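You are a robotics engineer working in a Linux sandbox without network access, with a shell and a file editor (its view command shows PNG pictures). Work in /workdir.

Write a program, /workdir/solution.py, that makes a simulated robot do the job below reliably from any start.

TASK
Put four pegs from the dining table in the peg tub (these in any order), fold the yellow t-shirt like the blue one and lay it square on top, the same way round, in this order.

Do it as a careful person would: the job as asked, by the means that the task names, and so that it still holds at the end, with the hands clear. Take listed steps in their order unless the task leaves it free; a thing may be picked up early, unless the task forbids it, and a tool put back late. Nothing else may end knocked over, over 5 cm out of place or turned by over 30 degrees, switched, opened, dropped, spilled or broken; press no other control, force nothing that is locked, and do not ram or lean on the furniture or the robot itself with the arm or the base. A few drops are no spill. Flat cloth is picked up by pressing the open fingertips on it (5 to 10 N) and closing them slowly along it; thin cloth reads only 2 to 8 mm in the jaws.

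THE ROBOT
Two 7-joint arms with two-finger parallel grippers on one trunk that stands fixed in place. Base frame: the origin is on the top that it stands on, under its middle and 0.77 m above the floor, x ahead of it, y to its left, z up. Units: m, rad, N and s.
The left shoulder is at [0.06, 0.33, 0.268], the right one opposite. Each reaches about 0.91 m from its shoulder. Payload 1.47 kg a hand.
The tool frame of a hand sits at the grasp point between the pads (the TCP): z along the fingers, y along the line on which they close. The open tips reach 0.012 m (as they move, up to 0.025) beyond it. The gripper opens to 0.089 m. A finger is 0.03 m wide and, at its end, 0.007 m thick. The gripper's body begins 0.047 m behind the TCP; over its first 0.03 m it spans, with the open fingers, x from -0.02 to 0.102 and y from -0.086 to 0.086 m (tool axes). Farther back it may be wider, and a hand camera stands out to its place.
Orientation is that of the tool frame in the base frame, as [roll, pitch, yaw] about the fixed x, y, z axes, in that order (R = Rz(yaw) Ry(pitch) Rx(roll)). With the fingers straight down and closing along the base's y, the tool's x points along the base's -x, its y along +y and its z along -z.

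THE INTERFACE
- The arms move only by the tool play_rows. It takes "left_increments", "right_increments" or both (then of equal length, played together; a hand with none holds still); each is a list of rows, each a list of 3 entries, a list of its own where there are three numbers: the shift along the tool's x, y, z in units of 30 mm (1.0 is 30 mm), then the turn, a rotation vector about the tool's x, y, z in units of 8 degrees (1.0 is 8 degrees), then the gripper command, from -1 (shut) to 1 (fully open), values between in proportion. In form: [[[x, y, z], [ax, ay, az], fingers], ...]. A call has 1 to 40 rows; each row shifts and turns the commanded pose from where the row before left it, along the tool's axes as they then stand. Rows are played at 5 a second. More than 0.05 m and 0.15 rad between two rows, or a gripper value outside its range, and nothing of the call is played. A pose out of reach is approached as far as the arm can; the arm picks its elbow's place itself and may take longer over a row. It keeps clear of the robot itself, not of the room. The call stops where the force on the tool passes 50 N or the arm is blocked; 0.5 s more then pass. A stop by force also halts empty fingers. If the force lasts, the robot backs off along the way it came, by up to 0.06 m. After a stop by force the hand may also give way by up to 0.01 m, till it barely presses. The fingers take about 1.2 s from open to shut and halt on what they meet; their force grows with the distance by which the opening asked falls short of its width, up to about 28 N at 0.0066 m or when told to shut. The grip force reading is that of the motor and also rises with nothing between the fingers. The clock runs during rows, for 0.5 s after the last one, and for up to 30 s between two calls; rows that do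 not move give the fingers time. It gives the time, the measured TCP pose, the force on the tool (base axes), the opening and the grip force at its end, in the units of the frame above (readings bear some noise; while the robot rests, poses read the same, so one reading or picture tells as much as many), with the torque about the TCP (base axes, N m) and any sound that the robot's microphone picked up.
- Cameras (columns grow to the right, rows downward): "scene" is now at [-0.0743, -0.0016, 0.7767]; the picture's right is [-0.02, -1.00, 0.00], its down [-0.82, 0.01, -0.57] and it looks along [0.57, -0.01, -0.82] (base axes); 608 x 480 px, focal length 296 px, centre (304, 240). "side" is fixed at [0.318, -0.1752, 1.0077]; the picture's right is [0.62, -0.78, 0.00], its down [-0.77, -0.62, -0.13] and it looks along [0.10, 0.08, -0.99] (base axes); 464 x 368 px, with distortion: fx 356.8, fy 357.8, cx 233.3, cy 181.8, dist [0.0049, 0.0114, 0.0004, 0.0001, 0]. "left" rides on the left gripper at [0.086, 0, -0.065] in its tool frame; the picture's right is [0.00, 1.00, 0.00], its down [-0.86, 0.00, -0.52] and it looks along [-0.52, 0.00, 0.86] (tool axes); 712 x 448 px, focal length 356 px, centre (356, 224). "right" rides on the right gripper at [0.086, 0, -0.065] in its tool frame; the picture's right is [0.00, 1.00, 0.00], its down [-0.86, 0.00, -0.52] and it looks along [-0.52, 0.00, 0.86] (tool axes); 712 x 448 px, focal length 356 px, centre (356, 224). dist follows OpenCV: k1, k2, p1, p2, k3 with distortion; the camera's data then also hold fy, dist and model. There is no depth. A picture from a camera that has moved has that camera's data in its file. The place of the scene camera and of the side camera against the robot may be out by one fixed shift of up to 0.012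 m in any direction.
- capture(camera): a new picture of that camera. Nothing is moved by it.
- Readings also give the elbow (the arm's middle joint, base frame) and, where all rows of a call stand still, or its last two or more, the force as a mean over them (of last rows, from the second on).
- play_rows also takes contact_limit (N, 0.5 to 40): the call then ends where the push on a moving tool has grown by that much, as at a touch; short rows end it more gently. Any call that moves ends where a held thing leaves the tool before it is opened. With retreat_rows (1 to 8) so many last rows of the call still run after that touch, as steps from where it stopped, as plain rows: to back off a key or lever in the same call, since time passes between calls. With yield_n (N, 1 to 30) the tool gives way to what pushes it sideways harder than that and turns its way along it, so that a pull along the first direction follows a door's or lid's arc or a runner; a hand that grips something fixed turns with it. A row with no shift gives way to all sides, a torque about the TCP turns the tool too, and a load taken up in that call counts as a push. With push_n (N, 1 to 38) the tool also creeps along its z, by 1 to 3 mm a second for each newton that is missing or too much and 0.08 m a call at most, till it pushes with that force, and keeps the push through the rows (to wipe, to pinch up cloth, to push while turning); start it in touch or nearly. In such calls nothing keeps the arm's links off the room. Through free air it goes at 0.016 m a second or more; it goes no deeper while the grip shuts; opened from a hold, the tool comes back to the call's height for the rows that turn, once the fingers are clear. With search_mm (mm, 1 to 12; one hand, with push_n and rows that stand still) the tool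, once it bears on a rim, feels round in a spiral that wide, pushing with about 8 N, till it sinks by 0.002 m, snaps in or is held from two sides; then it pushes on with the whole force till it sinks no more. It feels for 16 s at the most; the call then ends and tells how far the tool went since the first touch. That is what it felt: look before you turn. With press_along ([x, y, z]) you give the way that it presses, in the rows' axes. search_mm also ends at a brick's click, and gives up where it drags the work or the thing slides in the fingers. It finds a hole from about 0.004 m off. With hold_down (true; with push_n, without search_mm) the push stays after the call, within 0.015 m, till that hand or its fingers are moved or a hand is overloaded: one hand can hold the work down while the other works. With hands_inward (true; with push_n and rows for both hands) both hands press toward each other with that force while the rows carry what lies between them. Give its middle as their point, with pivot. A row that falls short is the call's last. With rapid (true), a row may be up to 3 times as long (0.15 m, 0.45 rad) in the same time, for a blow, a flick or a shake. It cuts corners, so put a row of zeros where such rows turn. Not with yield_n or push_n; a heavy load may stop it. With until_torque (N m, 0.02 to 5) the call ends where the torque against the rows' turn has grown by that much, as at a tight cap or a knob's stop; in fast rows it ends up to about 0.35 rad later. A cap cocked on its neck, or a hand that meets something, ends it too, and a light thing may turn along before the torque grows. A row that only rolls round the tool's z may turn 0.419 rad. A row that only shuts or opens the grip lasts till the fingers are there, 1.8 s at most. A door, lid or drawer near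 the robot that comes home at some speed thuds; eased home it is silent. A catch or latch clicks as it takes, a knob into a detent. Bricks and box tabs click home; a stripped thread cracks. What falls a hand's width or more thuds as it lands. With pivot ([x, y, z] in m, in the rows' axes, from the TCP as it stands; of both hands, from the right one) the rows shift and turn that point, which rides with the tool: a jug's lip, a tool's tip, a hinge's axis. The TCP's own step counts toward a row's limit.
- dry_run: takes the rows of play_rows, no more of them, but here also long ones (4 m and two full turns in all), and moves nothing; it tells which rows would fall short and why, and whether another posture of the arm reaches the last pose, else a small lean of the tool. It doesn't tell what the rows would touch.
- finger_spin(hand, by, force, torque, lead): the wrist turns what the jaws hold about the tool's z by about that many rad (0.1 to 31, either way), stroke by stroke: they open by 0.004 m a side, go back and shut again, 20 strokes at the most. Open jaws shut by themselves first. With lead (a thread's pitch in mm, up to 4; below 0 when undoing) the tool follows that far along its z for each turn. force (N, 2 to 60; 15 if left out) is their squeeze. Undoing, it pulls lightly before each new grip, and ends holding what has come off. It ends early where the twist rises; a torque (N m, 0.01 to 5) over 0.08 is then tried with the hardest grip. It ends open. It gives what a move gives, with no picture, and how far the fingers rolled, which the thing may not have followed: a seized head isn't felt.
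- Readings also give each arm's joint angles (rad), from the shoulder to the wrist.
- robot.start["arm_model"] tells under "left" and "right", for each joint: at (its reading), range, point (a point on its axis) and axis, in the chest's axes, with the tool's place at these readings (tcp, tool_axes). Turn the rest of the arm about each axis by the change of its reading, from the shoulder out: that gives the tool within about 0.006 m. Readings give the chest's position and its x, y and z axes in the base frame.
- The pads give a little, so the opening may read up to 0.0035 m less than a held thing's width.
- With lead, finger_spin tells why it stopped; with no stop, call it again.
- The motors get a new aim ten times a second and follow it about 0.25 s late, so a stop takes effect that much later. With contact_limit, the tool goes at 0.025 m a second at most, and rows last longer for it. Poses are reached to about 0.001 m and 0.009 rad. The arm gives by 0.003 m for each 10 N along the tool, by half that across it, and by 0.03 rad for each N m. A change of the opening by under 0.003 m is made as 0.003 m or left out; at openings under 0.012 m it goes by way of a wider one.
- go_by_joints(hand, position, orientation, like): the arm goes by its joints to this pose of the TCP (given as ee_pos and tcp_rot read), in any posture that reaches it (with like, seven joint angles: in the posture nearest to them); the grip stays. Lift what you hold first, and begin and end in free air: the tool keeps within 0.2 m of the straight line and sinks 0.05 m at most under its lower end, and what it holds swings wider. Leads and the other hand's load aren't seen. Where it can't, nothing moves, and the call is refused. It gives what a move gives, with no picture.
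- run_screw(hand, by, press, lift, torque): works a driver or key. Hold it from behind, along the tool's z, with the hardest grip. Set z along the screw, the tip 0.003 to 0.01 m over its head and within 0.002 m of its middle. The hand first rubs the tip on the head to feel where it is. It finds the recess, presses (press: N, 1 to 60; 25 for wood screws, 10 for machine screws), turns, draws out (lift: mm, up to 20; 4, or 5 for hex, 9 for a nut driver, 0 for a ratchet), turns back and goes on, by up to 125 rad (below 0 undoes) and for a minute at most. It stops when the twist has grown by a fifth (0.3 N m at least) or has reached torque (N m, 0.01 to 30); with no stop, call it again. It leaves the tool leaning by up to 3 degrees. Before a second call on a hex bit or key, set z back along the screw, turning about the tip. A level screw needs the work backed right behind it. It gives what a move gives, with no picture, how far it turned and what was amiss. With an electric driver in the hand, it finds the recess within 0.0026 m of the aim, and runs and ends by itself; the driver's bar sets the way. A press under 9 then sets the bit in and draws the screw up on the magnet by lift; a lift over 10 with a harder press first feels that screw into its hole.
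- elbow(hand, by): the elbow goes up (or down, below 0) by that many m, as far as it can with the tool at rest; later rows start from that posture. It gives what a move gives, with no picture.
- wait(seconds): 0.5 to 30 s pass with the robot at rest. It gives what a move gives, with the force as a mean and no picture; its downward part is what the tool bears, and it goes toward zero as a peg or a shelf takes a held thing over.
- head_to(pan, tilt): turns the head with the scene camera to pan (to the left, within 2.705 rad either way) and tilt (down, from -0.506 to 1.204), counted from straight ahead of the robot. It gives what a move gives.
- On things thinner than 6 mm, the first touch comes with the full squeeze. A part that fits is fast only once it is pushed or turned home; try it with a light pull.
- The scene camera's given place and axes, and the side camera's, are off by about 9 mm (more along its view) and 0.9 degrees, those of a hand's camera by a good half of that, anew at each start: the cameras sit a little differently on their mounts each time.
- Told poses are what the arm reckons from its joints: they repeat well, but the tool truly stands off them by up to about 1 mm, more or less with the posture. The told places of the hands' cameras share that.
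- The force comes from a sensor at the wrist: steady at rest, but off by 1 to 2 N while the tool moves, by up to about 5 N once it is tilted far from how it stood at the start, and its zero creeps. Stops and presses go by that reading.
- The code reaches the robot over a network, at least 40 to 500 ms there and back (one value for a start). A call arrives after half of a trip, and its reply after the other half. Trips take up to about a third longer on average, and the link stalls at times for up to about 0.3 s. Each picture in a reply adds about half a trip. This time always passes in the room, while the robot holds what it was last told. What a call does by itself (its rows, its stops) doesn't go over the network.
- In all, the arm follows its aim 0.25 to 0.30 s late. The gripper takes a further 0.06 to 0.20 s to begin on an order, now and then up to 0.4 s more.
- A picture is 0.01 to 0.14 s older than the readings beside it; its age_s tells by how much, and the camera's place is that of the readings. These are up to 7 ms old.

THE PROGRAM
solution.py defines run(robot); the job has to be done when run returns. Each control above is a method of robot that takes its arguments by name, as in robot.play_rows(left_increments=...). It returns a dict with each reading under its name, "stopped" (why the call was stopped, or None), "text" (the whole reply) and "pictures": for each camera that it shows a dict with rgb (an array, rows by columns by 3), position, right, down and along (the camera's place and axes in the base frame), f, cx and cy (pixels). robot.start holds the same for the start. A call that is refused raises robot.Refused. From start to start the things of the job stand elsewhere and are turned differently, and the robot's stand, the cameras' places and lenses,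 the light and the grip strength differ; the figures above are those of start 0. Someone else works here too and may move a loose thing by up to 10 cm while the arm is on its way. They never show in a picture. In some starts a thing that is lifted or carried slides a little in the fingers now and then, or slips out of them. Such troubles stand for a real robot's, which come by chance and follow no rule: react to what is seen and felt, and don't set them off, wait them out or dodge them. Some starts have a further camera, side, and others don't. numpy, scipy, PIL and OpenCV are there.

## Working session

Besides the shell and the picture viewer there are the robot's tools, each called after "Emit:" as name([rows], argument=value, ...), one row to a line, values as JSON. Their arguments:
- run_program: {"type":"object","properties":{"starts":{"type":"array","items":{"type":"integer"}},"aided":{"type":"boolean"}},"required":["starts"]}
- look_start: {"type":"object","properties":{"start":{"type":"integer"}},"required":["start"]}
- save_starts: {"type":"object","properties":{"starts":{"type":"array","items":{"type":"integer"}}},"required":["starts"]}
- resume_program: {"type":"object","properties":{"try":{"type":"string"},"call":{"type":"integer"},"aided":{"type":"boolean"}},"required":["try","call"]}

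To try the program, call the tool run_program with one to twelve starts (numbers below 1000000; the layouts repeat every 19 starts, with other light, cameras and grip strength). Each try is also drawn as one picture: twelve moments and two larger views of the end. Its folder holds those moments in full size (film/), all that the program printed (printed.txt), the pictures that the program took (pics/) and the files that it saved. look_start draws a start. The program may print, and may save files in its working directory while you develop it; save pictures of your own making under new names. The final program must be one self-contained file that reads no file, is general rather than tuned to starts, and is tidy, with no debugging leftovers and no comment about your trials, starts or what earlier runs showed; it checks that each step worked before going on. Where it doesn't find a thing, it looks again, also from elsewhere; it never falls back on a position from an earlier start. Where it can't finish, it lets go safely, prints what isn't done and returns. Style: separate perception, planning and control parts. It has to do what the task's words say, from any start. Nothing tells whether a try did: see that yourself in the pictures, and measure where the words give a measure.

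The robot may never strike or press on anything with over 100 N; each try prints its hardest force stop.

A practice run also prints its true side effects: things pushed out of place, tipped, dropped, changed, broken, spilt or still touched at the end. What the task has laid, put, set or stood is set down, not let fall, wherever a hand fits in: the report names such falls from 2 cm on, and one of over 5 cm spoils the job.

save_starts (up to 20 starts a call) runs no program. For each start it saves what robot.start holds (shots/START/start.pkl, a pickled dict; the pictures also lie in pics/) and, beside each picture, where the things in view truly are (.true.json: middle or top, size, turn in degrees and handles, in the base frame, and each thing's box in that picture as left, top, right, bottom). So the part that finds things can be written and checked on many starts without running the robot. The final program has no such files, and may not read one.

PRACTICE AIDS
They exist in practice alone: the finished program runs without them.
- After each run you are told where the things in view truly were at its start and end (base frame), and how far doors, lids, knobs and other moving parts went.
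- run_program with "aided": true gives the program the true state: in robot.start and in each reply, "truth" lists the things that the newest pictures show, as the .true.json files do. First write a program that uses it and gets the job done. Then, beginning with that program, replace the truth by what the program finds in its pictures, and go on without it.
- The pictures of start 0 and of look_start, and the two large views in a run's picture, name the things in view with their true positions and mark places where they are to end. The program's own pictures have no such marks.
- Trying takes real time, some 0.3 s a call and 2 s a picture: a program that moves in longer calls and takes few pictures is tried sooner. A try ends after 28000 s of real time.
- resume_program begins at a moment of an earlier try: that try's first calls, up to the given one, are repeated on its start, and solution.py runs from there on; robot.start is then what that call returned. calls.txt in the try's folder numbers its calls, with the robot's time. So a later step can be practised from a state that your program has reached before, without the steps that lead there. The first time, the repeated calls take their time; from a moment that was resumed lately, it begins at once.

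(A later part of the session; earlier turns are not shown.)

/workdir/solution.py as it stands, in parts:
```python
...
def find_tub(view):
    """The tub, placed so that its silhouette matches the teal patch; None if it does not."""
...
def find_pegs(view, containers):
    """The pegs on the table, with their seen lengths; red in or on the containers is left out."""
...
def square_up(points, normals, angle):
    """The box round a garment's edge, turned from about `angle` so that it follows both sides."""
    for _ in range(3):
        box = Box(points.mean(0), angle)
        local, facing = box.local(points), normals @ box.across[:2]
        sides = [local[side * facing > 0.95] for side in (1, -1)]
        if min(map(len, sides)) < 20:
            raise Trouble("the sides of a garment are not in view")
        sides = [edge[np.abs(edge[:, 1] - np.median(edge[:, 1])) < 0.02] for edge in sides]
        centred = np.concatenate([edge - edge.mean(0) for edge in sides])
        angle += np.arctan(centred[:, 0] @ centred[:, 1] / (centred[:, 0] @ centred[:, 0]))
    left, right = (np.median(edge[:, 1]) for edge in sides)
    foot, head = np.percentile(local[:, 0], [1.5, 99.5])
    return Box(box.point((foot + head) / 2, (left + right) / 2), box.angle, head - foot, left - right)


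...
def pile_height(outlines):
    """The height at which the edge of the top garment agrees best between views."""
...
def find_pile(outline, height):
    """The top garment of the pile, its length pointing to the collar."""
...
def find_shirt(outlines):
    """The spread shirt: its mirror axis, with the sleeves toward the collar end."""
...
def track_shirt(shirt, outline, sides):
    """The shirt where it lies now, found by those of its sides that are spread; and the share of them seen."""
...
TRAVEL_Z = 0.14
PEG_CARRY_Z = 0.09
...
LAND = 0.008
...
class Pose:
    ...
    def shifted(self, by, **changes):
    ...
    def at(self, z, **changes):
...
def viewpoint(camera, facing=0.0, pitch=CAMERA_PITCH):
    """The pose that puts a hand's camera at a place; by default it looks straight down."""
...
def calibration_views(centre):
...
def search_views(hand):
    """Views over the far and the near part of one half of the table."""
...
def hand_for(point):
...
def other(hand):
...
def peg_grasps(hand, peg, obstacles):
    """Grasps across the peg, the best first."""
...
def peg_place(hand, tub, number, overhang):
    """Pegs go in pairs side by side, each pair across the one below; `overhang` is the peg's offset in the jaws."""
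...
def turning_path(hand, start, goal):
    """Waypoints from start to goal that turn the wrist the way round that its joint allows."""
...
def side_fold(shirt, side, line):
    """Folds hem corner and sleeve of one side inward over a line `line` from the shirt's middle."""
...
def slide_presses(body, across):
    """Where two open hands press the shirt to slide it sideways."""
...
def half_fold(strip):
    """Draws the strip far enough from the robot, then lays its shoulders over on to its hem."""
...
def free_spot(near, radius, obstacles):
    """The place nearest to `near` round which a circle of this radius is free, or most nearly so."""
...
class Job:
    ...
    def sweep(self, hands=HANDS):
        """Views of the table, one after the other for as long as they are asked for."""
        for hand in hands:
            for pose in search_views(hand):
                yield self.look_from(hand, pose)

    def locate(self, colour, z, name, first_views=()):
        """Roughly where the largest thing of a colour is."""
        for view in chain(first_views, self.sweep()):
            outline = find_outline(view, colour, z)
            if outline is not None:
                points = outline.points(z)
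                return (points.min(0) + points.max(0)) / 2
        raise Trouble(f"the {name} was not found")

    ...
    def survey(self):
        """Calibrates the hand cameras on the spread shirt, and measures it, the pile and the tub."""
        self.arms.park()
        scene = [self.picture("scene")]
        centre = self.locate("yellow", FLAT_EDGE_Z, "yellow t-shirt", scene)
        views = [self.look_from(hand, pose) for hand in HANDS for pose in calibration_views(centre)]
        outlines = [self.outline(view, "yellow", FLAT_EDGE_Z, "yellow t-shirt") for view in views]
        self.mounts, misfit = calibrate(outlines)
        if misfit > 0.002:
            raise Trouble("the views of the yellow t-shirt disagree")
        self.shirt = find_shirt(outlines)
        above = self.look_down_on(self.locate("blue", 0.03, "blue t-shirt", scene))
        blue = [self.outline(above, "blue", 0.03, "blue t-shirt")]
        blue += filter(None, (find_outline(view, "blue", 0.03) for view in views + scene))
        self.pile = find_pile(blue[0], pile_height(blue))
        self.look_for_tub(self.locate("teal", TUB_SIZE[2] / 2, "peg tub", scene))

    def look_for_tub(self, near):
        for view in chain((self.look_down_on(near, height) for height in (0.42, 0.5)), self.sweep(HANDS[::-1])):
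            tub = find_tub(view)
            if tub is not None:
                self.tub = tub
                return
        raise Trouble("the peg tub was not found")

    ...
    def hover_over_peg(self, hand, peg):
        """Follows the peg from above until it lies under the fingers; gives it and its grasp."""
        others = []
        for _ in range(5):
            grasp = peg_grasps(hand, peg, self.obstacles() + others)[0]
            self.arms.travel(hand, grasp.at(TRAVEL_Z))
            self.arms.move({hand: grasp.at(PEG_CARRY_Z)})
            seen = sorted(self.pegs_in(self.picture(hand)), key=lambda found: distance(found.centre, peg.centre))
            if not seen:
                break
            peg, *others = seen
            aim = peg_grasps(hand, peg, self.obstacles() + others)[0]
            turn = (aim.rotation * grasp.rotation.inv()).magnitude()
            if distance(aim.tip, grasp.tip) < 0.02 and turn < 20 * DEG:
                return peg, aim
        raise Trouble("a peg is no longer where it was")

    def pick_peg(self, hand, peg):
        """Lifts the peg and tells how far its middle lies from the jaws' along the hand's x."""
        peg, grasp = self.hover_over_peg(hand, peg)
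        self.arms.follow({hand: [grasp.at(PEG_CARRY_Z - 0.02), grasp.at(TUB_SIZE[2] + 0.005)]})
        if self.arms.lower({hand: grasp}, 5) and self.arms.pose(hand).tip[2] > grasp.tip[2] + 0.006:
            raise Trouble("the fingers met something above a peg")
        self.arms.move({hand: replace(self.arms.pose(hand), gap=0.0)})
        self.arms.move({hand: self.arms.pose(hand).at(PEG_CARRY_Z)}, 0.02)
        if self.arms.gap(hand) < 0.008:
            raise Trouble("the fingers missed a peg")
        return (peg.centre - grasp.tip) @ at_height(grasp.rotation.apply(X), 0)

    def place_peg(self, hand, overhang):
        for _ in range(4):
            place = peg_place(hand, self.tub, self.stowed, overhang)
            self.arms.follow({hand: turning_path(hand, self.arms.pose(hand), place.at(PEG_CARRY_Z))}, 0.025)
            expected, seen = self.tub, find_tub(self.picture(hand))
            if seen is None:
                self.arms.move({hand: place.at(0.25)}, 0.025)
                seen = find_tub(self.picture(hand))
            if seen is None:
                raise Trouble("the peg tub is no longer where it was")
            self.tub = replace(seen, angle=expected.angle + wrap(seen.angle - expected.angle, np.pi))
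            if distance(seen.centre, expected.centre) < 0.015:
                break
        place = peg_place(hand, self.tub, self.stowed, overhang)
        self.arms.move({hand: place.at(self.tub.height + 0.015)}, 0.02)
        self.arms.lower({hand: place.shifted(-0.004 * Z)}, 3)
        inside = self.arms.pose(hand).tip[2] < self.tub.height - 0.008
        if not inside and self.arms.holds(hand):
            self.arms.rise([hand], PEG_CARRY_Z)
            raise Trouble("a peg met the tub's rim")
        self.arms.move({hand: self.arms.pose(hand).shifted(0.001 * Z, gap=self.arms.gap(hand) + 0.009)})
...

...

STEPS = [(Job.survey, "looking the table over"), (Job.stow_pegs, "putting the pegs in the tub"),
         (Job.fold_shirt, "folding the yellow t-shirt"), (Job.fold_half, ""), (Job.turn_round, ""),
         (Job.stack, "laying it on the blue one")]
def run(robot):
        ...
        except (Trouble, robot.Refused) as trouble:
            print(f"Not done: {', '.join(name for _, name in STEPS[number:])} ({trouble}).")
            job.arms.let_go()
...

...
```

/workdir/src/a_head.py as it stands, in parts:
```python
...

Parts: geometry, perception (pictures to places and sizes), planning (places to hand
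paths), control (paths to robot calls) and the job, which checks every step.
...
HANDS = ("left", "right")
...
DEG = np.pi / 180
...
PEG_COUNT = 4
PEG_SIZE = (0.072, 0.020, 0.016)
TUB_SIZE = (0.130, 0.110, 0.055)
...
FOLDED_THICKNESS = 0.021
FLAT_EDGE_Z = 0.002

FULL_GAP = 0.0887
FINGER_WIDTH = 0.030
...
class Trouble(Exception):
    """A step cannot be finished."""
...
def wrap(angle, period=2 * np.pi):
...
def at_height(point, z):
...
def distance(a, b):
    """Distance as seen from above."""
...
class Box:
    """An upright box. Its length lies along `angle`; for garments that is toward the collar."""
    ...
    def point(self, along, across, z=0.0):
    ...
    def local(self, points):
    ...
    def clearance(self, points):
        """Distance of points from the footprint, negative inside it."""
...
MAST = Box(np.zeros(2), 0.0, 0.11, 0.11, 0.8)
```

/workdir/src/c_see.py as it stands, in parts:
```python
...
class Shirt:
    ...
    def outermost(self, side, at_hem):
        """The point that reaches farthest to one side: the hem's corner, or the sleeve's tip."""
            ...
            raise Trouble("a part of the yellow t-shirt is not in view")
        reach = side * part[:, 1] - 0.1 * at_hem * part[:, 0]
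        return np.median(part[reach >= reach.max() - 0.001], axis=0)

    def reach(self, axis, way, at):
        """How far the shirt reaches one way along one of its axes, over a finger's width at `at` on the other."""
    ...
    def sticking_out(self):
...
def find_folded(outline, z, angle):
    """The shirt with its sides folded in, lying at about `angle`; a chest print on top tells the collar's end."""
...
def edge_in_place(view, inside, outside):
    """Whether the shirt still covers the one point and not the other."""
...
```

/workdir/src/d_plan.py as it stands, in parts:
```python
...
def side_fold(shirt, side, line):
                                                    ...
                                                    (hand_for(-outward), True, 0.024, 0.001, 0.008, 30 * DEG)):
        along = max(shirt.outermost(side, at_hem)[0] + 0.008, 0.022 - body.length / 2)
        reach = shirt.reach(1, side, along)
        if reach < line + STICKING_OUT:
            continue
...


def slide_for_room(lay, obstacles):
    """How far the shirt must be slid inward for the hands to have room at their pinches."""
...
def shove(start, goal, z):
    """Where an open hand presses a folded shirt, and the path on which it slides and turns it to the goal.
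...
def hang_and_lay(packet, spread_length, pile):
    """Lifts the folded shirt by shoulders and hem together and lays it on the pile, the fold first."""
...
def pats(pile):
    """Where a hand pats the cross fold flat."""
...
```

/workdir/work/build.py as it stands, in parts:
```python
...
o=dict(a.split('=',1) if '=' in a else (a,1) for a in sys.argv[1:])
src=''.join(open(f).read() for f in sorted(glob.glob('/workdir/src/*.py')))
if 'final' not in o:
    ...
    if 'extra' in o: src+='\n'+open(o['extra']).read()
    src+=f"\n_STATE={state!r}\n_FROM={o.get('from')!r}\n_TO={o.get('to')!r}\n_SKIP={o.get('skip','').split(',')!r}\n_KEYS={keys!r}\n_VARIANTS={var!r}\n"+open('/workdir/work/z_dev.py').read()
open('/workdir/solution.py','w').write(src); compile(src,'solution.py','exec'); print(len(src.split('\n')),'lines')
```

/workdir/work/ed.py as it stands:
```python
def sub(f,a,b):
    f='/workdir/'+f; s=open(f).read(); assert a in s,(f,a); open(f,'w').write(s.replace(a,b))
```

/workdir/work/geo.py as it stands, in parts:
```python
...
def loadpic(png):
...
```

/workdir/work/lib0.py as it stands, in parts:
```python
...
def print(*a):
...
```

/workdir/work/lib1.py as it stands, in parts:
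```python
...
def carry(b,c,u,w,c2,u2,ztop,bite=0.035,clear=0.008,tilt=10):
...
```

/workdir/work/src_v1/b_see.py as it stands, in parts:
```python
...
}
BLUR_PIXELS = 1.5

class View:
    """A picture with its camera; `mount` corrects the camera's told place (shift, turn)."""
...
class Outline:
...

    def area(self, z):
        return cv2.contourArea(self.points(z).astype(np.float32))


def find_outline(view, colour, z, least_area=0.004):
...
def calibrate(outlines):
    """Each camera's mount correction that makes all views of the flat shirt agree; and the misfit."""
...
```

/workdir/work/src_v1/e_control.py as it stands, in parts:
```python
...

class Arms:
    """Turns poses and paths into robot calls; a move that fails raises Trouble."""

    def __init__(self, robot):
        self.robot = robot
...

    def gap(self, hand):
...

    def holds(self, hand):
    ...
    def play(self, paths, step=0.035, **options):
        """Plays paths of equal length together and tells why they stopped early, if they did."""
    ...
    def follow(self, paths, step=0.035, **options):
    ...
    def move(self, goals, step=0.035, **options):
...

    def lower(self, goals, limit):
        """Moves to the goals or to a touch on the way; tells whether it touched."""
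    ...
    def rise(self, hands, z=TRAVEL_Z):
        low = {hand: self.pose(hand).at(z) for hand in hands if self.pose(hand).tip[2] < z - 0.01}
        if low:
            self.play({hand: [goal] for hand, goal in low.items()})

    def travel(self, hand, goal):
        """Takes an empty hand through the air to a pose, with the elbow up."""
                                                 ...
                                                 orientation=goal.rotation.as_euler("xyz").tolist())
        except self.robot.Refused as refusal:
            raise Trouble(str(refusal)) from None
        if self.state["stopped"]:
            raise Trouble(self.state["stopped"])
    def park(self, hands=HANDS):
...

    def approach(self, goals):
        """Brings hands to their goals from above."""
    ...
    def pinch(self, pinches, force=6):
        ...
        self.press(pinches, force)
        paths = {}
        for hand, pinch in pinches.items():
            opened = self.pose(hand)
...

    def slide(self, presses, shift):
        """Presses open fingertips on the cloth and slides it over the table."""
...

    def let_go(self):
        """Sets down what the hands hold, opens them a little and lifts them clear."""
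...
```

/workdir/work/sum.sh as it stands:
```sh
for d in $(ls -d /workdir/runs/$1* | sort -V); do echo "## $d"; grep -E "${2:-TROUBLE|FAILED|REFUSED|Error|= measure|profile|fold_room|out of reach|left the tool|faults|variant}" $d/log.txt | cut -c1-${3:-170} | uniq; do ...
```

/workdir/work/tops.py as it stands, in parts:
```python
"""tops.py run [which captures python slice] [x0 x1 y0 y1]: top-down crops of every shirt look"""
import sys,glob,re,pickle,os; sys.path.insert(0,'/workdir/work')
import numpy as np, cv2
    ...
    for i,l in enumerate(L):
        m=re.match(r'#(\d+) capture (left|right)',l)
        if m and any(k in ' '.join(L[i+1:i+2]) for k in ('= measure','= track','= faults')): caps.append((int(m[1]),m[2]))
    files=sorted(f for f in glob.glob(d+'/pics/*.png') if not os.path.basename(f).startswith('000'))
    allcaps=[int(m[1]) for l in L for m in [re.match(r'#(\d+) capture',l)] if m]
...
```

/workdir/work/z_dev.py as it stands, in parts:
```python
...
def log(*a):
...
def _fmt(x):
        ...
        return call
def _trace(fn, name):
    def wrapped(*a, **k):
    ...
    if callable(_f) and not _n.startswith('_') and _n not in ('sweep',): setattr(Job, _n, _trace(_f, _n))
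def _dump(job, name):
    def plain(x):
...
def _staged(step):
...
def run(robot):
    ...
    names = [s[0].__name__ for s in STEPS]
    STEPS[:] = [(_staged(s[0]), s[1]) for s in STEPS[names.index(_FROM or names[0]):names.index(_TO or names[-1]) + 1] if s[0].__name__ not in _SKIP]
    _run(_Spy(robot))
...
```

```bash
cd /workdir && python3 - <<'EOF'
import sys; sys.path.insert(0,'work')
from ed import sub
p='src/e_control.py'
sub(p,'''    def lower(self, goals, limit):''','''    def carry(self, paths, step):
        """Follows paths with cloth in the jaws; if a hand loses it, the way is retraced to lay the cloth back."""
        paths = {hand: [self.pose(hand)] + path for hand, path in paths.items()}
        try:
            self.follow({hand: path[1:] for hand, path in paths.items()}, step)
            if not all(map(self.holds, paths)):
                raise Trouble("a hand lost the cloth")
        except Trouble:
            hand, path = next(iter(paths.items()))
            done = int(np.argmin([np.linalg.norm(pose.tip - self.pose(hand).tip) for pose in path]))
            self.play({hand: path[max(done - 1, 0)::-1] for hand, path in paths.items()}, step)
            raise

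    def lower(self, goals, limit):''')
sub(p,'''        low = {hand: self.pose(hand).at(z) for hand in hands if self.pose(hand).tip[2] < z - 0.01}
        if low:
            self.play({hand: [goal] for hand, goal in low.items()})
''','''        for _ in range(3):
            low = {hand: [self.pose(hand).at(z)] for hand in hands if self.pose(hand).tip[2] < z - 0.01}
            if not low or not self.play(low):
                return
''')
sub(p,'''        except self.robot.Refused as refusal:
            raise Trouble(str(refusal)) from None
''','''        except self.robot.Refused:
            self.follow({hand: turning_path(hand, here, goal)})
''')
s=open(p).read()
a=s.index('    def approach(self, goals):'); b=s.index('        paths = {}\n        for hand, pinch in pinches.items():')
s=s[:a]+'''    def hover(self, goals):
        """Brings hands above their goals, one after the other and with the other one out of the way."""
        self.park([hand for hand in HANDS if hand not in goals or len(goals) > 1])
        for hand, goal in goals.items():
            self.travel(hand, goal.at(TRAVEL_Z))

    def press(self, goals, force):
        """Comes down from above the goals and presses there."""
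        self.follow({hand: [goal.shifted(0.04 * Z), goal.shifted(0.006 * Z)] for hand, goal in goals.items()})
        self.follow({hand: [self.pose(hand)] * PRESS_ROWS for hand in goals}, push_n=force)

    def pinch(self, pinches, force=6):
        """Presses the open fingertips on the cloth and closes them along it, the inner finger at rest."""
        self.press({hand: pinch.pose for hand, pinch in pinches.items()}, force)
'''+s[b:]
a=s.index('    def slide(self, presses, shift):'); b=s.index('    def let_go(self):')
s=s[:a]+'''    def slide(self, presses, paths, force=4):
        """Presses open fingertips on the cloth and takes it along level paths."""
        self.hover(presses)
        self.press(presses, force)
        self.follow({hand: [pose.at(self.pose(hand).tip[2]) for pose in path] for hand, path in paths.items()},
                    0.009, push_n=force)
        self.rise(presses)

'''+s[b:]
s=s.replace('\n\n\nclass Arms:','\nPRESS_ROWS = 7\n\n\nclass Arms:')
open(p,'w').write(s)
EOF
cat > src/f_job.py <<'EOF'


# ---------------------------------------------------------------- the job

class Job:
    """The steps of the job. Each looks first: it returns True if its goal holds, else it acts."""

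    def __init__(self, robot):
        self.robot = robot
        self.arms = Arms(robot)
        self.mounts = {}
        self.shirt = self.tub = self.pile = None
        self.spread_length = 0.0
        self.stowed = 0

    def until_done(self, step, *arguments, rounds=4):
        """Repeats a step until it sees its goal reached; after trouble the hands let go first."""
        reason = "it did not come right"
        for _ in range(rounds):
            try:
                if step(*arguments):
                    return
            except Trouble as trouble:
                reason = str(trouble)
                self.arms.let_go()
        raise Trouble(reason)

    def obstacles(self):
        return [self.tub, self.pile, MAST]

    # ------------------------------------------------------------ looking

    def picture(self, camera):
        return View(camera, self.robot.capture(camera=camera)["pictures"][camera], self.mounts.get(camera))

    def look_from(self, hand, pose):
        self.arms.park([other(hand)])
        self.arms.travel(hand, pose)
        return self.picture(hand)

    def look_down_on(self, point, height=0.45):
        camera = at_height(point, height)
        camera[0] = max(camera[0] - 0.02, 0.33)
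        return self.look_from("left" if point[1] > -0.1 else "right", viewpoint(camera))

    def sweep(self, hands=HANDS):
        """Views of the table, one after the other for as long as they are asked for."""
        for hand in hands:
            for pose in search_views(hand):
                yield self.look_from(hand, pose)

    def locate(self, colour, z, first_views=()):
        """Roughly where the largest thing of a colour is."""
        for view in chain(first_views, self.sweep()):
            outline = find_outline(view, colour, z)
            if outline is not None:
                return outline.middle(z)
        raise Trouble(f"the {NAMES[colour]} was not found")

    def outline_from_above(self, colour, z, near):
        """The outline of a thing from right above it; it is searched for if it is not near that place."""
        for _ in range(3):
            outline = find_outline(self.look_down_on(near), colour, z)
            if outline is not None and distance(outline.middle(z), near) < 0.1:
                return outline
            near = self.locate(colour, z) if outline is None else outline.middle(z)
        raise Trouble(f"the {NAMES[colour]} does not come into view")

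    def look_for_tub(self, near):
        for view in chain((self.look_down_on(near, height) for height in (0.42, 0.5)), self.sweep(HANDS[::-1])):
            tub = find_tub(view)
            if tub is not None:
                self.tub = tub
                return
        raise Trouble("the peg tub was not found")

    def look_at_folded(self):
        """Measures the shirt once its sides are folded in, and gives its box."""
        near = self.shirt.body
        z = (self.pile.height if self.pile.clearance(near.centre) < 0 else 0.0) + FOLDED_THICKNESS / 2
        self.shirt = find_folded(self.outline_from_above("yellow", z, near.centre), z, near.angle)
        return self.shirt.body

    def expect_at(self, box):
        self.shirt = replace(self.shirt, body=replace(self.shirt.body, centre=box.centre, angle=box.angle))

    def survey(self):
        """Calibrates the hand cameras on the spread shirt, and measures it, the pile and the tub."""
        self.arms.park()
        scene = [self.picture("scene")]
        centre = self.locate("yellow", FLAT_EDGE_Z, scene)
        views = [self.look_from(hand, pose) for hand in HANDS for pose in calibration_views(centre)]
        outlines = [find_outline(view, "yellow", FLAT_EDGE_Z) for view in views]
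        if None in outlines:
            raise Trouble("the yellow t-shirt does not come into view")
        self.mounts, misfit = calibrate(outlines)
        if misfit > 0.002:
            raise Trouble("the views of the yellow t-shirt disagree")
        self.shirt = find_shirt(outlines)
        self.spread_length = self.shirt.body.length
        blue = [self.outline_from_above("blue", PILE_EDGE_Z, self.locate("blue", PILE_EDGE_Z, scene))]
        blue += filter(None, (find_outline(view, "blue", PILE_EDGE_Z) for view in views + scene))
        self.pile = find_pile(blue[0], pile_height(blue))
        self.look_for_tub(self.locate("teal", TUB_SIZE[2] / 2, scene))
        return True

    # ------------------------------------------------------------ pegs

    def pegs_in(self, view):
        self.tub = find_tub(view) or self.tub
        return find_pegs(view, [self.tub, self.pile])

    def loose_pegs(self):
        """The pegs outside the tub. The tub's half of the table is searched first, the rest while any is missing."""
        pegs = []
        near = hand_for(self.tub.centre)
        for count, view in enumerate(self.sweep([near, other(near)]), 1):
            pegs = sorted(pegs + self.pegs_in(view), key=lambda peg: abs(peg.length - PEG_SIZE[0]))
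            pegs = [peg for i, peg in enumerate(pegs)
                    if all(better.clearance(peg.centre) > 0.008 for better in pegs[:i])]
            if count >= 2 and len(pegs) + self.stowed >= PEG_COUNT:
                break
        return pegs

    def hover_over_peg(self, hand, peg):
        """Follows the peg from above until it lies under the fingers; gives it and its grasp."""
        others = []
        for _ in range(5):
            grasp = peg_grasps(hand, peg, self.obstacles() + others)[0]
            self.arms.travel(hand, grasp.at(TRAVEL_Z))
            self.arms.move({hand: grasp.at(PEG_CARRY_Z)})
            seen = sorted(self.pegs_in(self.picture(hand)), key=lambda found: distance(found.centre, peg.centre))
            if not seen:
                break
            peg, *others = seen
            aim = peg_grasps(hand, peg, self.obstacles() + others)[0]
            turn = (aim.rotation * grasp.rotation.inv()).magnitude()
            if distance(aim.tip, grasp.tip) < 0.02 and turn < 20 * DEG:
                return peg, aim
        raise Trouble("a peg is no longer where it was")

    def pick_peg(self, hand, peg):
        """Lifts the peg and tells how far its middle lies from the jaws' along the hand's x."""
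        peg, grasp = self.hover_over_peg(hand, peg)
        self.arms.follow({hand: [grasp.at(PEG_CARRY_Z - 0.02), grasp.at(TUB_SIZE[2] + 0.005)]})
        if self.arms.lower({hand: grasp}, 5) and self.arms.pose(hand).tip[2] > grasp.tip[2] + 0.006:
            raise Trouble("the fingers met something above a peg")
        self.arms.move({hand: replace(self.arms.pose(hand), gap=0.0)})
        self.arms.move({hand: self.arms.pose(hand).at(PEG_CARRY_Z)}, 0.02)
        if self.arms.gap(hand) < 0.008:
            raise Trouble("the fingers missed a peg")
        return (peg.centre - grasp.tip) @ at_height(grasp.rotation.apply(X), 0)

    def hover_over_tub(self, hand, overhang):
        """Follows the tub from above until the held peg is over its place; gives that place."""
        for _ in range(4):
            place = peg_place(hand, self.tub, self.stowed, overhang)
            self.arms.follow({hand: turning_path(hand, self.arms.pose(hand), place.at(PEG_CARRY_Z))}, 0.025)
            expected, seen = self.tub, find_tub(self.picture(hand))
            if seen is None:
                self.arms.move({hand: place.at(0.25)}, 0.025)
                seen = find_tub(self.picture(hand))
            if seen is None:
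                break
            self.tub = replace(seen, angle=expected.angle + wrap(seen.angle - expected.angle, np.pi))
            if distance(seen.centre, expected.centre) < 0.015:
                return peg_place(hand, self.tub, self.stowed, overhang)
        raise Trouble("the peg tub is no longer where it was")

    def place_peg(self, hand, overhang):
        place = self.hover_over_tub(hand, overhang)
        self.arms.move({hand: place.at(self.tub.height + 0.015)}, 0.02)
        self.arms.lower({hand: place.shifted(-0.004 * Z)}, 3)
        if self.arms.pose(hand).tip[2] > self.tub.height - 0.008 and self.arms.holds(hand):
            self.arms.rise([hand], PEG_CARRY_Z)
            raise Trouble("a peg met the tub's rim")
        self.arms.move({hand: self.arms.pose(hand).shifted(0.001 * Z, gap=self.arms.gap(hand) + 0.009)})
        self.arms.rise([hand])

    def stow_pegs(self):
        pegs = self.loose_pegs()
        self.stowed = max(min(self.stowed, PEG_COUNT - len(pegs)), 0)
        if not pegs:
            if self.stowed < PEG_COUNT:
                raise Trouble("a peg was not found")
            return True
        hand = hand_for(self.tub.centre)
        self.arms.park([other(hand)])
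        for peg in pegs:
            overhang = self.pick_peg(hand, peg)
            try:
                self.place_peg(hand, overhang)
            finally:
                self.stowed += int(self.tub.clearance(self.arms.pose(hand).tip) < 0.04)
        return False

    # ------------------------------------------------------------ the shirt

    def lay_over(self, lay):
        self.arms.hover({hand: pinch.pose for hand, pinch in lay.pinches.items()})
        for hand, pinch in lay.pinches.items():
            if not edge_in_place(self.picture(hand), pinch.hold, pinch.edge + 0.025 * pinch.outward):
                raise Trouble("the yellow t-shirt is no longer where it was")
        self.arms.pinch(lay.pinches)
        self.arms.carry(lay.carry, lay.step)
        self.arms.follow(lay.release)
        self.arms.rise(HANDS)

    def fold_side(self, side):
        near = self.shirt.body.point(0, side * 0.04)
        self.shirt = track_shirt(self.shirt, self.outline_from_above("yellow", FLAT_EDGE_Z, near), -side)
        body, lay = self.shirt.body, side_fold(self.shirt, side, self.pile.width / 2 - 0.003)
        if not lay.pinches:
            return True
        shift = slide_for_room(lay, self.obstacles())
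        if shift:
            presses = slide_presses(body, -side * 0.02)
            self.arms.slide(presses, {hand: [pose.shifted(-side * shift * body.across)]
                                      for hand, pose in presses.items()})
        else:
            self.lay_over(lay)
        return False

    def fold_across(self):
        strip = self.look_at_folded()
        if strip.length < 0.8 * self.spread_length:
            if abs(strip.length - self.pile.length) > 0.05:
                raise Trouble("the cross fold came out askew")
            return True
        self.lay_over(half_fold(self.shirt))
        self.expect_at(Box(strip.point(-strip.length / 5, 0), strip.angle + np.pi))
        return False

    def shove_to(self, goal, z):
        press, path = shove(self.shirt.body, goal, z)
        self.arms.slide({"left": press}, {"left": path})
        self.expect_at(goal)

    def turn_round(self):
        packet = self.look_at_folded()
        if abs(wrap(self.pile.angle - packet.angle)) < 12 * DEG:
            return True
        self.shove_to(Box(free_spot((0.42, packet.centre[1]), 0.17, self.obstacles()), self.pile.angle), 0.014)
        return False

    def lay_on_pile(self):
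        packet = self.look_at_folded()
        if self.pile.clearance(packet.centre) < 0:
            return True
        self.pile = find_pile(self.outline_from_above("blue", PILE_EDGE_Z, self.pile.centre), self.pile.height)
        self.lay_over(hang_and_lay(self.shirt, self.spread_length, self.pile))
        self.expect_at(self.pile)
        return False

    def square_on_pile(self):
        packet = self.look_at_folded()
        if (np.abs(self.pile.local(packet.centre)).max() < 0.015
                and abs(wrap(self.pile.angle - packet.angle)) < 7 * DEG):
            return True
        self.shove_to(self.pile, self.pile.height + 0.014)
        return False

    def pat_flat(self):
        for pose in pats(self.pile):
            self.arms.hover({"left": pose})
            self.arms.press({"left": pose}, PAT)
            self.arms.rise(["left"])

    # ------------------------------------------------------------ the whole

    def put_pegs_away(self):
        self.until_done(self.survey, rounds=3)
        self.until_done(self.stow_pegs, rounds=10)

    def fold_shirt(self):
        for side in (1, -1):
            self.until_done(self.fold_side, side, rounds=7)
        self.until_done(self.fold_across)

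    def stack_shirt(self):
        self.until_done(self.turn_round)
        self.until_done(self.lay_on_pile)
        self.pat_flat()
        self.until_done(self.square_on_pile)
        packet = self.shirt.body
        if (max(abs(packet.length - self.pile.length), abs(packet.width - self.pile.width)) > 0.025
                or self.shirt.sticking_out() > 0.015):
            raise Trouble("it lies on the pile, but not neatly")


PAT = 7
STEPS = [(Job.put_pegs_away, "putting the pegs in the tub"), (Job.fold_shirt, "folding the yellow t-shirt"),
         (Job.stack_shirt, "laying it square on the blue one")]


def run(robot):
    job = Job(robot)
    for number, (step, _) in enumerate(STEPS):
        try:
            step(job)
        except Exception as trouble:
            print(f"Not done: {', '.join(name for _, name in STEPS[number:])} ({trouble}).")
            break
    try:
        job.arms.let_go()
        job.arms.park()
    except (Trouble, robot.Refused) as trouble:
        print(f"The arms could not be parked ({trouble}).")
EOF
python3 - <<'EOF'
import sys; sys.path.insert(0,'/workdir/work')
from ed import sub
sub('/workdir/src/b_see.py','''    def area(self, z):''','''    def middle(self, z):
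        points = self.points(z)
        return (points.min(0) + points.max(0)) / 2

    def area(self, z):''')
sub('/workdir/src/b_see.py','''BLUR_PIXELS''' + ''' = 1.5''','''NAMES = {"yellow": "yellow t-shirt", "teal": "peg tub", "blue": "blue t-shirt"}
BLUR_PIXELS = 1.5''')
sub('/workdir/src/a_head.py','FLAT_EDGE_Z = 0.002\n','FLAT_EDGE_Z = 0.002\nPILE_EDGE_Z = 0.03\n')
p='/workdir/work/z_dev.py'; s=open(p).read()
a=s.index('def _trace('); b=s.index('def _dump(')
s=s[:a]+'''def _prof(sh):
    b=sh.body; al,ac=sh.edge.T; st=np.floor((al/b.length+0.5)*8).clip(0,7)
    return [np.array([1000*(s*ac[st==i]).max(initial=0) for i in range(8)]).round().astype(int) for s in (1,-1)]
def _trace(fn, name):
    def wrapped(*a, **k):
        if name == 'until_done': log(f'=== STEP {a[1].__name__} after call {_N[0]}'); _dump(a[0], a[1].__name__+''.join(map(str,a[2:])))
        if name == 'until_done' and a[1].__name__+''.join(map(str,a[2:])) in _SKIP: return
        try: r = fn(*a, **k)
        except Trouble as e:
            if not hasattr(e,'told'): log('  TROUBLE in', name, e); e.told=1
            raise
        if name in ('find_folded', 'track_shirt', 'find_tub', 'find_pile', 'find_shirt', 'find_pegs', 'loose_pegs', 'slide_for_room') or (name=='edge_in_place' and not r): log('  =', name, _fmt(r))
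        if name in ('find_folded', 'track_shirt'):
            t = getattr(_JOB[0].robot, 'yellow', None)
            log('    profile', *_prof(r), f'out {r.sticking_out():.3f}')
            if t: log('    truth', {k: v for k, v in t.items() if k not in ('name', 'box', 'corners')})
        return r
    return wrapped
for _n in ('track_shirt', 'find_folded', 'find_tub', 'find_pile', 'find_shirt', 'find_pegs', 'slide_for_room', 'edge_in_place'): globals()[_n] = _trace(globals()[_n], _n)
for _n, _f in list(vars(Job).items()):
    if callable(_f) and not _n.startswith('_') and _n not in ('sweep',):
        _w = _trace(_f, _n); _w.__name__ = _n; setattr(Job, _n, _w)
'''+s[b:]
s=s.replace("    STEPS[:] = [(_staged(s[0]), s[1]) for s in STEPS[names.index(_FROM or names[0]):names.index(_TO or names[-1]) + 1] if s[0].__name__ not in _SKIP]",
"    STEPS[:] = [(_staged(s[0]), s[1]) for s in STEPS[names.index(_FROM or names[0]):names.index(_TO or names[-1]) + 1]]")
open(p,'w').write(s)
p='/workdir/work/tops.py'; s=open(p).read()
s=s.replace("('= measure','= track','= faults')","('= measure','= track','= find_folded')"); open(p,'w').write(s)
open('/workdir/work/sum.sh','w').write('''for d in $(ls -d /workdir/runs/$1* | sort -V); do echo "## $d"; grep -E "${2:-TROUBLE|FAILED|REFUSED|Error|= find_folded|for_room 0.0[1-9]|out of reach|left the tool|edge_in|variant|END}" $d/log.txt | cut -c1-${3:-170} | uniq; done\n''')
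EOF
cat > work/var.py <<'EOF'
{0:'LAG=5',1:'LAG=5',3:'LAG=0.1',4:'SPREAD2=0.004',5:'LAG=8',7:'SPREAD2=0.004;LAND=-0.004',9:'LAND=-0.004',12:'LAG=8;SPREAD2=0.002',13:'SPREAD2=0.002',14:'LAND=-0.004',16:'LAG=5',18:'PAT=4'}
EOF
python3 work/build.py var=work/var.py && python3 -m pyflakes solution.py 2>&1 | head
```

```text
1334 lines
python3.13: No module named pyflakesTraceback (most recent call last):
  File "<stdin>", line 3, in <module>
  File "/workdir/work/ed.py", line 2, in sub
    f='/workdir/'+f; s=open(f).read(); assert a in s,(f,a); open(f,'w').write(s.replace(a,b))
                       ~~~~^^^
FileNotFoundError: [Errno 2] No such file or directory: '/workdir//workdir/src/b_see.py'
```

```bash
cd /workdir && python3 - <<'EOF'
import sys; sys.path.insert(0,'/workdir/work')
from ed import sub
sub('src/b_see.py','''    def area(self, z):''','''    def middle(self, z):
        points = self.points(z)
        return (points.min(0) + points.max(0)) / 2

    def area(self, z):''')
sub('src/b_see.py','''BLUR_PIXELS''' + ''' = 1.5''','''NAMES = {"yellow": "yellow t-shirt", "teal": "peg tub", "blue": "blue t-shirt"}
BLUR_PIXELS = 1.5''')
sub('src/a_head.py','FLAT_EDGE_Z = 0.002\n','FLAT_EDGE_Z = 0.002\nPILE_EDGE_Z = 0.03\n')
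p='/workdir/work/z_dev.py'; s=open(p).read()
a=s.index('def _trace('); b=s.index('def _dump(')
s=s[:a]+'''def _prof(sh):
    b=sh.body; al,ac=sh.edge.T; st=np.floor((al/b.length+0.5)*8).clip(0,7)
    return [np.array([1000*(s*ac[st==i]).max(initial=0) for i in range(8)]).round().astype(int) for s in (1,-1)]
def _trace(fn, name):
    def wrapped(*a, **k):
        if name == 'until_done' and a[1].__name__+''.join(map(str,a[2:])) in _SKIP: return
        if name == 'until_done': log(f'=== STEP {a[1].__name__} after call {_N[0]}'); _dump(a[0], a[1].__name__+''.join(map(str,a[2:])))
        try: r = fn(*a, **k)
        except Trouble as e:
            if not hasattr(e,'told'): log('  TROUBLE in', name, e); e.told=1
            raise
        if name in ('find_folded', 'track_shirt', 'find_tub', 'find_pile', 'find_shirt', 'find_pegs', 'loose_pegs', 'slide_for_room') or (name=='edge_in_place' and not r): log('  =', name, _fmt(r))
        if name in ('find_folded', 'track_shirt'):
            t = getattr(_JOB[0].robot, 'yellow', None)
            log('    profile', *_prof(r), f'out {r.sticking_out():.3f}')
            if t: log('    truth', {k: v for k, v in t.items() if k not in ('name', 'box', 'corners')})
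        return r
    return wrapped
for _n in ('track_shirt', 'find_folded', 'find_tub', 'find_pile', 'find_shirt', 'find_pegs', 'slide_for_room', 'edge_in_place'): globals()[_n] = _trace(globals()[_n], _n)
for _n, _f in list(vars(Job).items()):
    if callable(_f) and not _n.startswith('_') and _n not in ('sweep',):
        _w = _trace(_f, _n); _w.__name__ = _n; setattr(Job, _n, _w)
'''+s[b:]
s=s.replace("    STEPS[:] = [(_staged(s[0]), s[1]) for s in STEPS[names.index(_FROM or names[0]):names.index(_TO or names[-1]) + 1] if s[0].__name__ not in _SKIP]",
"    STEPS[:] = [(_staged(s[0]), s[1]) for s in STEPS[names.index(_FROM or names[0]):names.index(_TO or names[-1]) + 1]]")
open(p,'w').write(s)
p='/workdir/work/tops.py'; s=open(p).read()
s=s.replace("('= measure','= track','= faults')","('= measure','= track','= find_folded')"); open(p,'w').write(s)
open('/workdir/work/sum.sh','w').write('''for d in $(ls -d /workdir/runs/$1* | sort -V); do echo "## $d"; grep -E "${2:-TROUBLE|FAILED|REFUSED|Error|= find_folded|for_room 0.0[1-9]|out of reach|left the tool|edge_in|variant|END}" $d/log.txt | cut -c1-${3:-170} | uniq; done\n''')
EOF
python3 work/build.py var=work/var.py; cat work/t_see.py | head -30
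cat > work/t_off.py <<'EOF'
# offline replay of cloth perception and planning on the pictures of run 015
import sys,glob,re,pickle,os; sys.path.insert(0,'/workdir/work')
import numpy as np
from geo import loadpic
G={}; exec(''.join(open(f).read() for f in sorted(glob.glob('/workdir/src/*.py'))),G); globals().update(G)
np.set_printoptions(precision=3,suppress=True)
def rich(x):
    if isinstance(x, tuple) and x and isinstance(x[0], str) and x[0].startswith('@'): return G[x[0][1:]](**{k: rich(v) for k, v in x[1].items()})
    return x
for d in [f'/workdir/runs/015_start{s}' for s in sys.argv[1:]]:
    L=open(d+'/log.txt').read().split('\n'); st={k:rich(v) for k,v in pickle.load(open(d+'/state_fold_shirt.pkl','rb')).items()}
    allcaps=[int(m[1]) for l in L for m in [re.match(r'#(\d+) capture',l)] if m]
    files=sorted(f for f in glob.glob(d+'/pics/*.png') if not os.path.basename(f).startswith('000'))[-len(allcaps):]
    sh=st['shirt']; pile=st['pile']; n=0; print(d); L0=sh.body.length; ang=0
    for i,l in enumerate(L):
        m=re.match(r'#(\d+) capture (left|right)',l)
        if not m or not ('= measure' in L[i+1] or '= track' in L[i+1]): continue
        p=loadpic(files[allcaps.index(int(m[1]))]); v=View(m[2],p,st['mounts'][m[2]]); o=find_outline(v,'yellow',0.002)
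        if 'track' in L[i+1]:
            side=1 if n==0 else -1
            if n: 
                sh=track_shirt(sh,o,-1 if n==1 else 1); print(' check',list(side_fold(sh,1,pile.width/2-0.003).pinches))
            sh=track_shirt(sh,o,-side); lay=side_fold(sh,side,pile.width/2-0.003); n+=1
            print(' side',side,sh.body.centre,{h:(sh.body.local(p.edge),sh.body.local(lay.carry[h][-1].tip)) for h,p in lay.pinches.items()},slide_for_room(lay,[st['tub'],pile,MAST]))
        else:
            if n: sh=track_shirt(sh,o,1); print(' check',list(side_fold(sh,-1,pile.width/2-0.003).pinches)); n=0
            f=find_folded(o,0.01,0.0); b=f.body; print(' folded',b.centre,round(np.degrees(b.angle),1),round(b.length,3),round(b.width,3),round(f.sticking_out(),3),[round(f.reach(0,1,a)-b.length/2,3) for a in (0.075,-0.075)])
            if b.length>0.3: half_fold(f)
            else: hang_and_lay(f,L0,pile); shove(b,pile,0.01)
EOF
python3 work/t_off.py 2 9 16 3
```

```text
1340 lines
import sys,time; sys.path.insert(0,'work')
exec(open('src/a_head.py').read()+open('src/b_see.py').read()+open('src/c_see.py').read())
from geo import loadpic
import glob,json
np.set_printoptions(precision=4,suppress=True,linewidth=170)
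for s in (1,4,7,15,16,18):
    d=f'runs/009_start{s}/pics/'
    L=sorted(glob.glob(d+'0*_left.png')); R=sorted(glob.glob(d+'0*_right.png'))
    V=[View(f.split('_')[-1][:-4],loadpic(f)) for f in L[1:4]+R[1:4]]
    O=[find_outline(v,'yellow',0.002) for v in V]
    T=json.load(open(f'shots/{s}/pics/000_scene.true.json'))['things']
    g=lambda n:[t for t in T if n in t['name']]
    m,e=calibrate(O)
    t0=time.time(); sh=find_shirt(O); t=g('yellow')[0]; c=np.array(t['own_corners'])
    print(s,'shirt',sh.body,'hem err',sh.body.point(-sh.body.length/2,0)[:2]-c[:2,:2].mean(0),sh.sleeve_tip(1),sh.sleeve_tip(-1),round(time.time()-t0,2))
    s2,q=track_shirt(replace(sh,body=replace(sh.body,centre=sh.body.centre+[0.05,-0.06,0],angle=0.15)),O[1],(-1,)); print('   track',s2.body.centre-sh.body.centre[:2],s2.body.angle,q)
    vr=View('right',loadpic(R[-1]),m['right']); vl=View('left',loadpic(L[-1]),m['left'])
    tt=g('peg tub')[0]
    for v in [vr]+V:
        t0=time.time(); tub=find_tub(v)
        print('   tub',None if tub is None else (np.round(1000*(tub.centre-tt['centre'][:2]),1).tolist(),round(np.degrees(wrap(tub.angle-np.radians(tt['yaw']+90),np.pi)),1)),round(time.time()-t0,2),end='')
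    print()
    tub=find_tub(vr)
    P=[find_outline(v,'blue',0.03) for v in [vl]+V]; P=[p for p in P if p is not None]
    h=pile_height(P); pile=find_pile(P[0],h); tp=(g('blue')+[dict(centre=[0,0],yaw=0)])[0]
    print('   pile',len(P),pile,'err',pile.centre[:2]-tp['centre'][:2],np.degrees(pile.angle),tp['yaw']+90,collar_notch(pile,P[0].free_edge(h-0.01)[0]))
    tp=[t for t in T if t['name']=='peg']
    for v in (vr,V[1],V[4],View('scene',loadpic(glob.glob(d+'02*_scene.png')[0]))):
        t0=time.time(); out=[]
        for p in find_pegs(v,[tub,pile]):
/workdir/runs/015_start2
 side 1 [0.449 0.032] {'left': (array([0.122, 0.256]), array([ 0.122, -0.02 ])), 'right': (array([-0.205,  0.168]), array([-0.205,  0.036]))} 0.0
 check []
 side -1 [0.447 0.035] {'right': (array([ 0.12 , -0.257]), array([0.12 , 0.022])), 'left': (array([-0.205, -0.167]), array([-0.205, -0.037]))} 0.0
 check []
 folded [0.444 0.032 0.   ] -0.0 0.443 0.183 0.002 [np.float64(-0.003), np.float64(-0.006)]
 folded [0.444 0.032 0.   ] -0.0 0.443 0.183 0.002 [np.float64(-0.003), np.float64(-0.007)]
 folded [0.373 0.026 0.   ] -179.3 0.213 0.186 0.001 [np.float64(-0.004), np.float64(-0.006)]
 folded [0.422 0.027 0.   ] -2.3 0.218 0.186 0.001 [np.float64(-0.005), np.float64(-0.008)]
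 folded [0.349 0.31  0.   ] 0.3 0.235 0.21 0.005 [np.float64(-0.006), np.float64(-0.001)]
/workdir/runs/015_start9
 side 1 [0.449 0.03 ] {'left': (array([0.121, 0.254]), array([ 0.121, -0.018])), 'right': (array([-0.202,  0.166]), array([-0.202,  0.039]))} 0.0
 check []
 side -1 [0.445 0.033] {'right': (array([ 0.12 , -0.256]), array([0.12 , 0.019])), 'left': (array([-0.202, -0.165]), array([-0.202, -0.039]))} 0.024999999999999998
 check []
 side -1 [0.445 0.049] {'right': (array([ 0.122, -0.258]), array([0.122, 0.022])), 'left': (array([-0.202, -0.174]), array([-0.202, -0.031]))} 0.019999999999999997
 check []
 side -1 [0.442 0.044] {'right': (array([ 0.112, -0.242]), array([0.112, 0.006])), 'left': (array([-0.159, -0.173]), array([-0.159, -0.031]))} 0.03
 check []
 side -1 [0.44  0.066] {'right': (array([ 0.116, -0.248]), array([0.116, 0.011])), 'left': (array([-0.202, -0.176]), array([-0.202, -0.029]))} 0.015
 check []
 folded [0.437 0.06  0.   ] 3.6 0.439 0.182 0.002 [np.float64(-0.007), np.float64(-0.004)]
 folded [0.436 0.06  0.   ] 3.6 0.439 0.182 0.002 [np.float64(-0.007), np.float64(-0.004)]
 folded [0.372 0.059 0.   ] -176.6 0.217 0.189 0.001 [np.float64(-0.011), np.float64(-0.009)]
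 folded [0.425 0.057 0.   ] -6.8 0.217 0.186 0.002 [np.float64(-0.008), np.float64(-0.009)]
 folded [0.359 0.351 0.   ] 7.8 0.231 0.213 0.009 [np.float64(0.001), np.float64(-0.009)]
 folded [0.361 0.352 0.   ] 6.8 0.235 0.216 0.008 [np.float64(-0.005), np.float64(-0.009)]
/workdir/runs/015_start16
 side 1 [0.447 0.03 ] {'left': (array([0.121, 0.251]), array([ 0.121, -0.015])), 'right': (array([-0.177,  0.165]), array([-0.177,  0.038]))} 0.0
 check []
 side -1 [0.446 0.032] {'right': (array([ 0.12 , -0.254]), array([0.12 , 0.018])), 'left': (array([-0.201, -0.164]), array([-0.201, -0.04 ]))} 0.0
 check []
 folded [0.442 0.027 0.   ] 0.6 0.44 0.178 0.002 [np.float64(-0.006), np.float64(-0.007)]
 folded [0.442 0.027 0.   ] 0.6 0.44 0.177 0.002 [np.float64(-0.006), np.float64(-0.007)]
 folded [0.378 0.027 0.   ] -1.0 0.215 0.186 0.002 [np.float64(-0.012), np.float64(0.0)]
 folded [0.429 0.022 0.   ] -7.0 0.216 0.184 0.006 [np.float64(0.0), np.float64(-0.002)]
 folded [0.374 0.336 0.   ] 2.5 0.23 0.21 0.005 [np.float64(-0.004), np.float64(-0.005)]
/workdir/runs/015_start3
 side 1 [0.449 0.031] {'left': (array([0.12 , 0.253]), array([ 0.12 , -0.018])), 'right': (array([-0.201,  0.165]), array([-0.201,  0.039]))} 0.0
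 check []
 side -1 [0.444 0.033] {'right': (array([ 0.119, -0.254]), array([0.119, 0.019])), 'left': (array([-0.201, -0.164]), array([-0.201, -0.039]))} 0.0
 check []
 folded [0.441 0.031 0.   ] 0.9 0.438 0.18 0.002 [np.float64(-0.005), np.float64(-0.006)]
 folded [0.441 0.031 0.   ] 0.9 0.437 0.18 0.002 [np.float64(-0.004), np.float64(-0.006)]
 folded [0.364 0.034 0.   ] -179.4 0.219 0.182 0.005 [np.float64(-0.01), np.float64(-0.005)]
 folded [0.423 0.035 0.   ] -1.8 0.217 0.182 0.001 [np.float64(-0.007), np.float64(-0.008)]
 folded [0.352 0.315 0.   ] 4.0 0.231 0.22 0.034 [np.float64(-0.015), np.float64(0.001)]
```

```bash
cd /workdir && python3 - <<'EOF'
import sys; sys.path.insert(0,'/workdir/work')
from ed import sub
sub('src/f_job.py','''        z = (self.pile.height if self.pile.clearance(near.centre) < 0 else 0.0) + FOLDED_THICKNESS / 2
''','''        z = self.pile.height + FOLDED_THICKNESS / 2 if self.pile.clearance(near.centre) < 0 else FOLDED_EDGE_Z
''')
sub('src/a_head.py','PILE_EDGE_Z = 0.03\n','FOLDED_EDGE_Z = 0.005\nPILE_EDGE_Z = 0.03\n')
sub('src/c_see.py','0.1 * at_hem','0.2 * at_hem')
sub('src/d_plan.py','''        along = max(shirt.outermost(side, at_hem)[0] + 0.008, 0.022 - body.length / 2)
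        reach = shirt.reach(1, side, along)
''','''        along, across = shirt.outermost(side, at_hem)
        along = 0.022 - body.length / 2 if along < 0.06 - body.length / 2 else along + 0.008
        reach = max(shirt.reach(1, side, along), side * across)
''')
EOF
python3 work/build.py var=work/var.py; python3 work/t_off.py 16 | head -4
```

```text
1342 lines
/workdir/runs/015_start16
 side 1 [0.447 0.03 ] {'left': (array([0.121, 0.251]), array([ 0.121, -0.015])), 'right': (array([-0.201,  0.165]), array([-0.201,  0.038]))} 0.0
 check []
 side -1 [0.446 0.032] {'right': (array([ 0.12 , -0.254]), array([0.12 , 0.018])), 'left': (array([-0.201, -0.164]), array([-0.201, -0.04 ]))} 0.0
```

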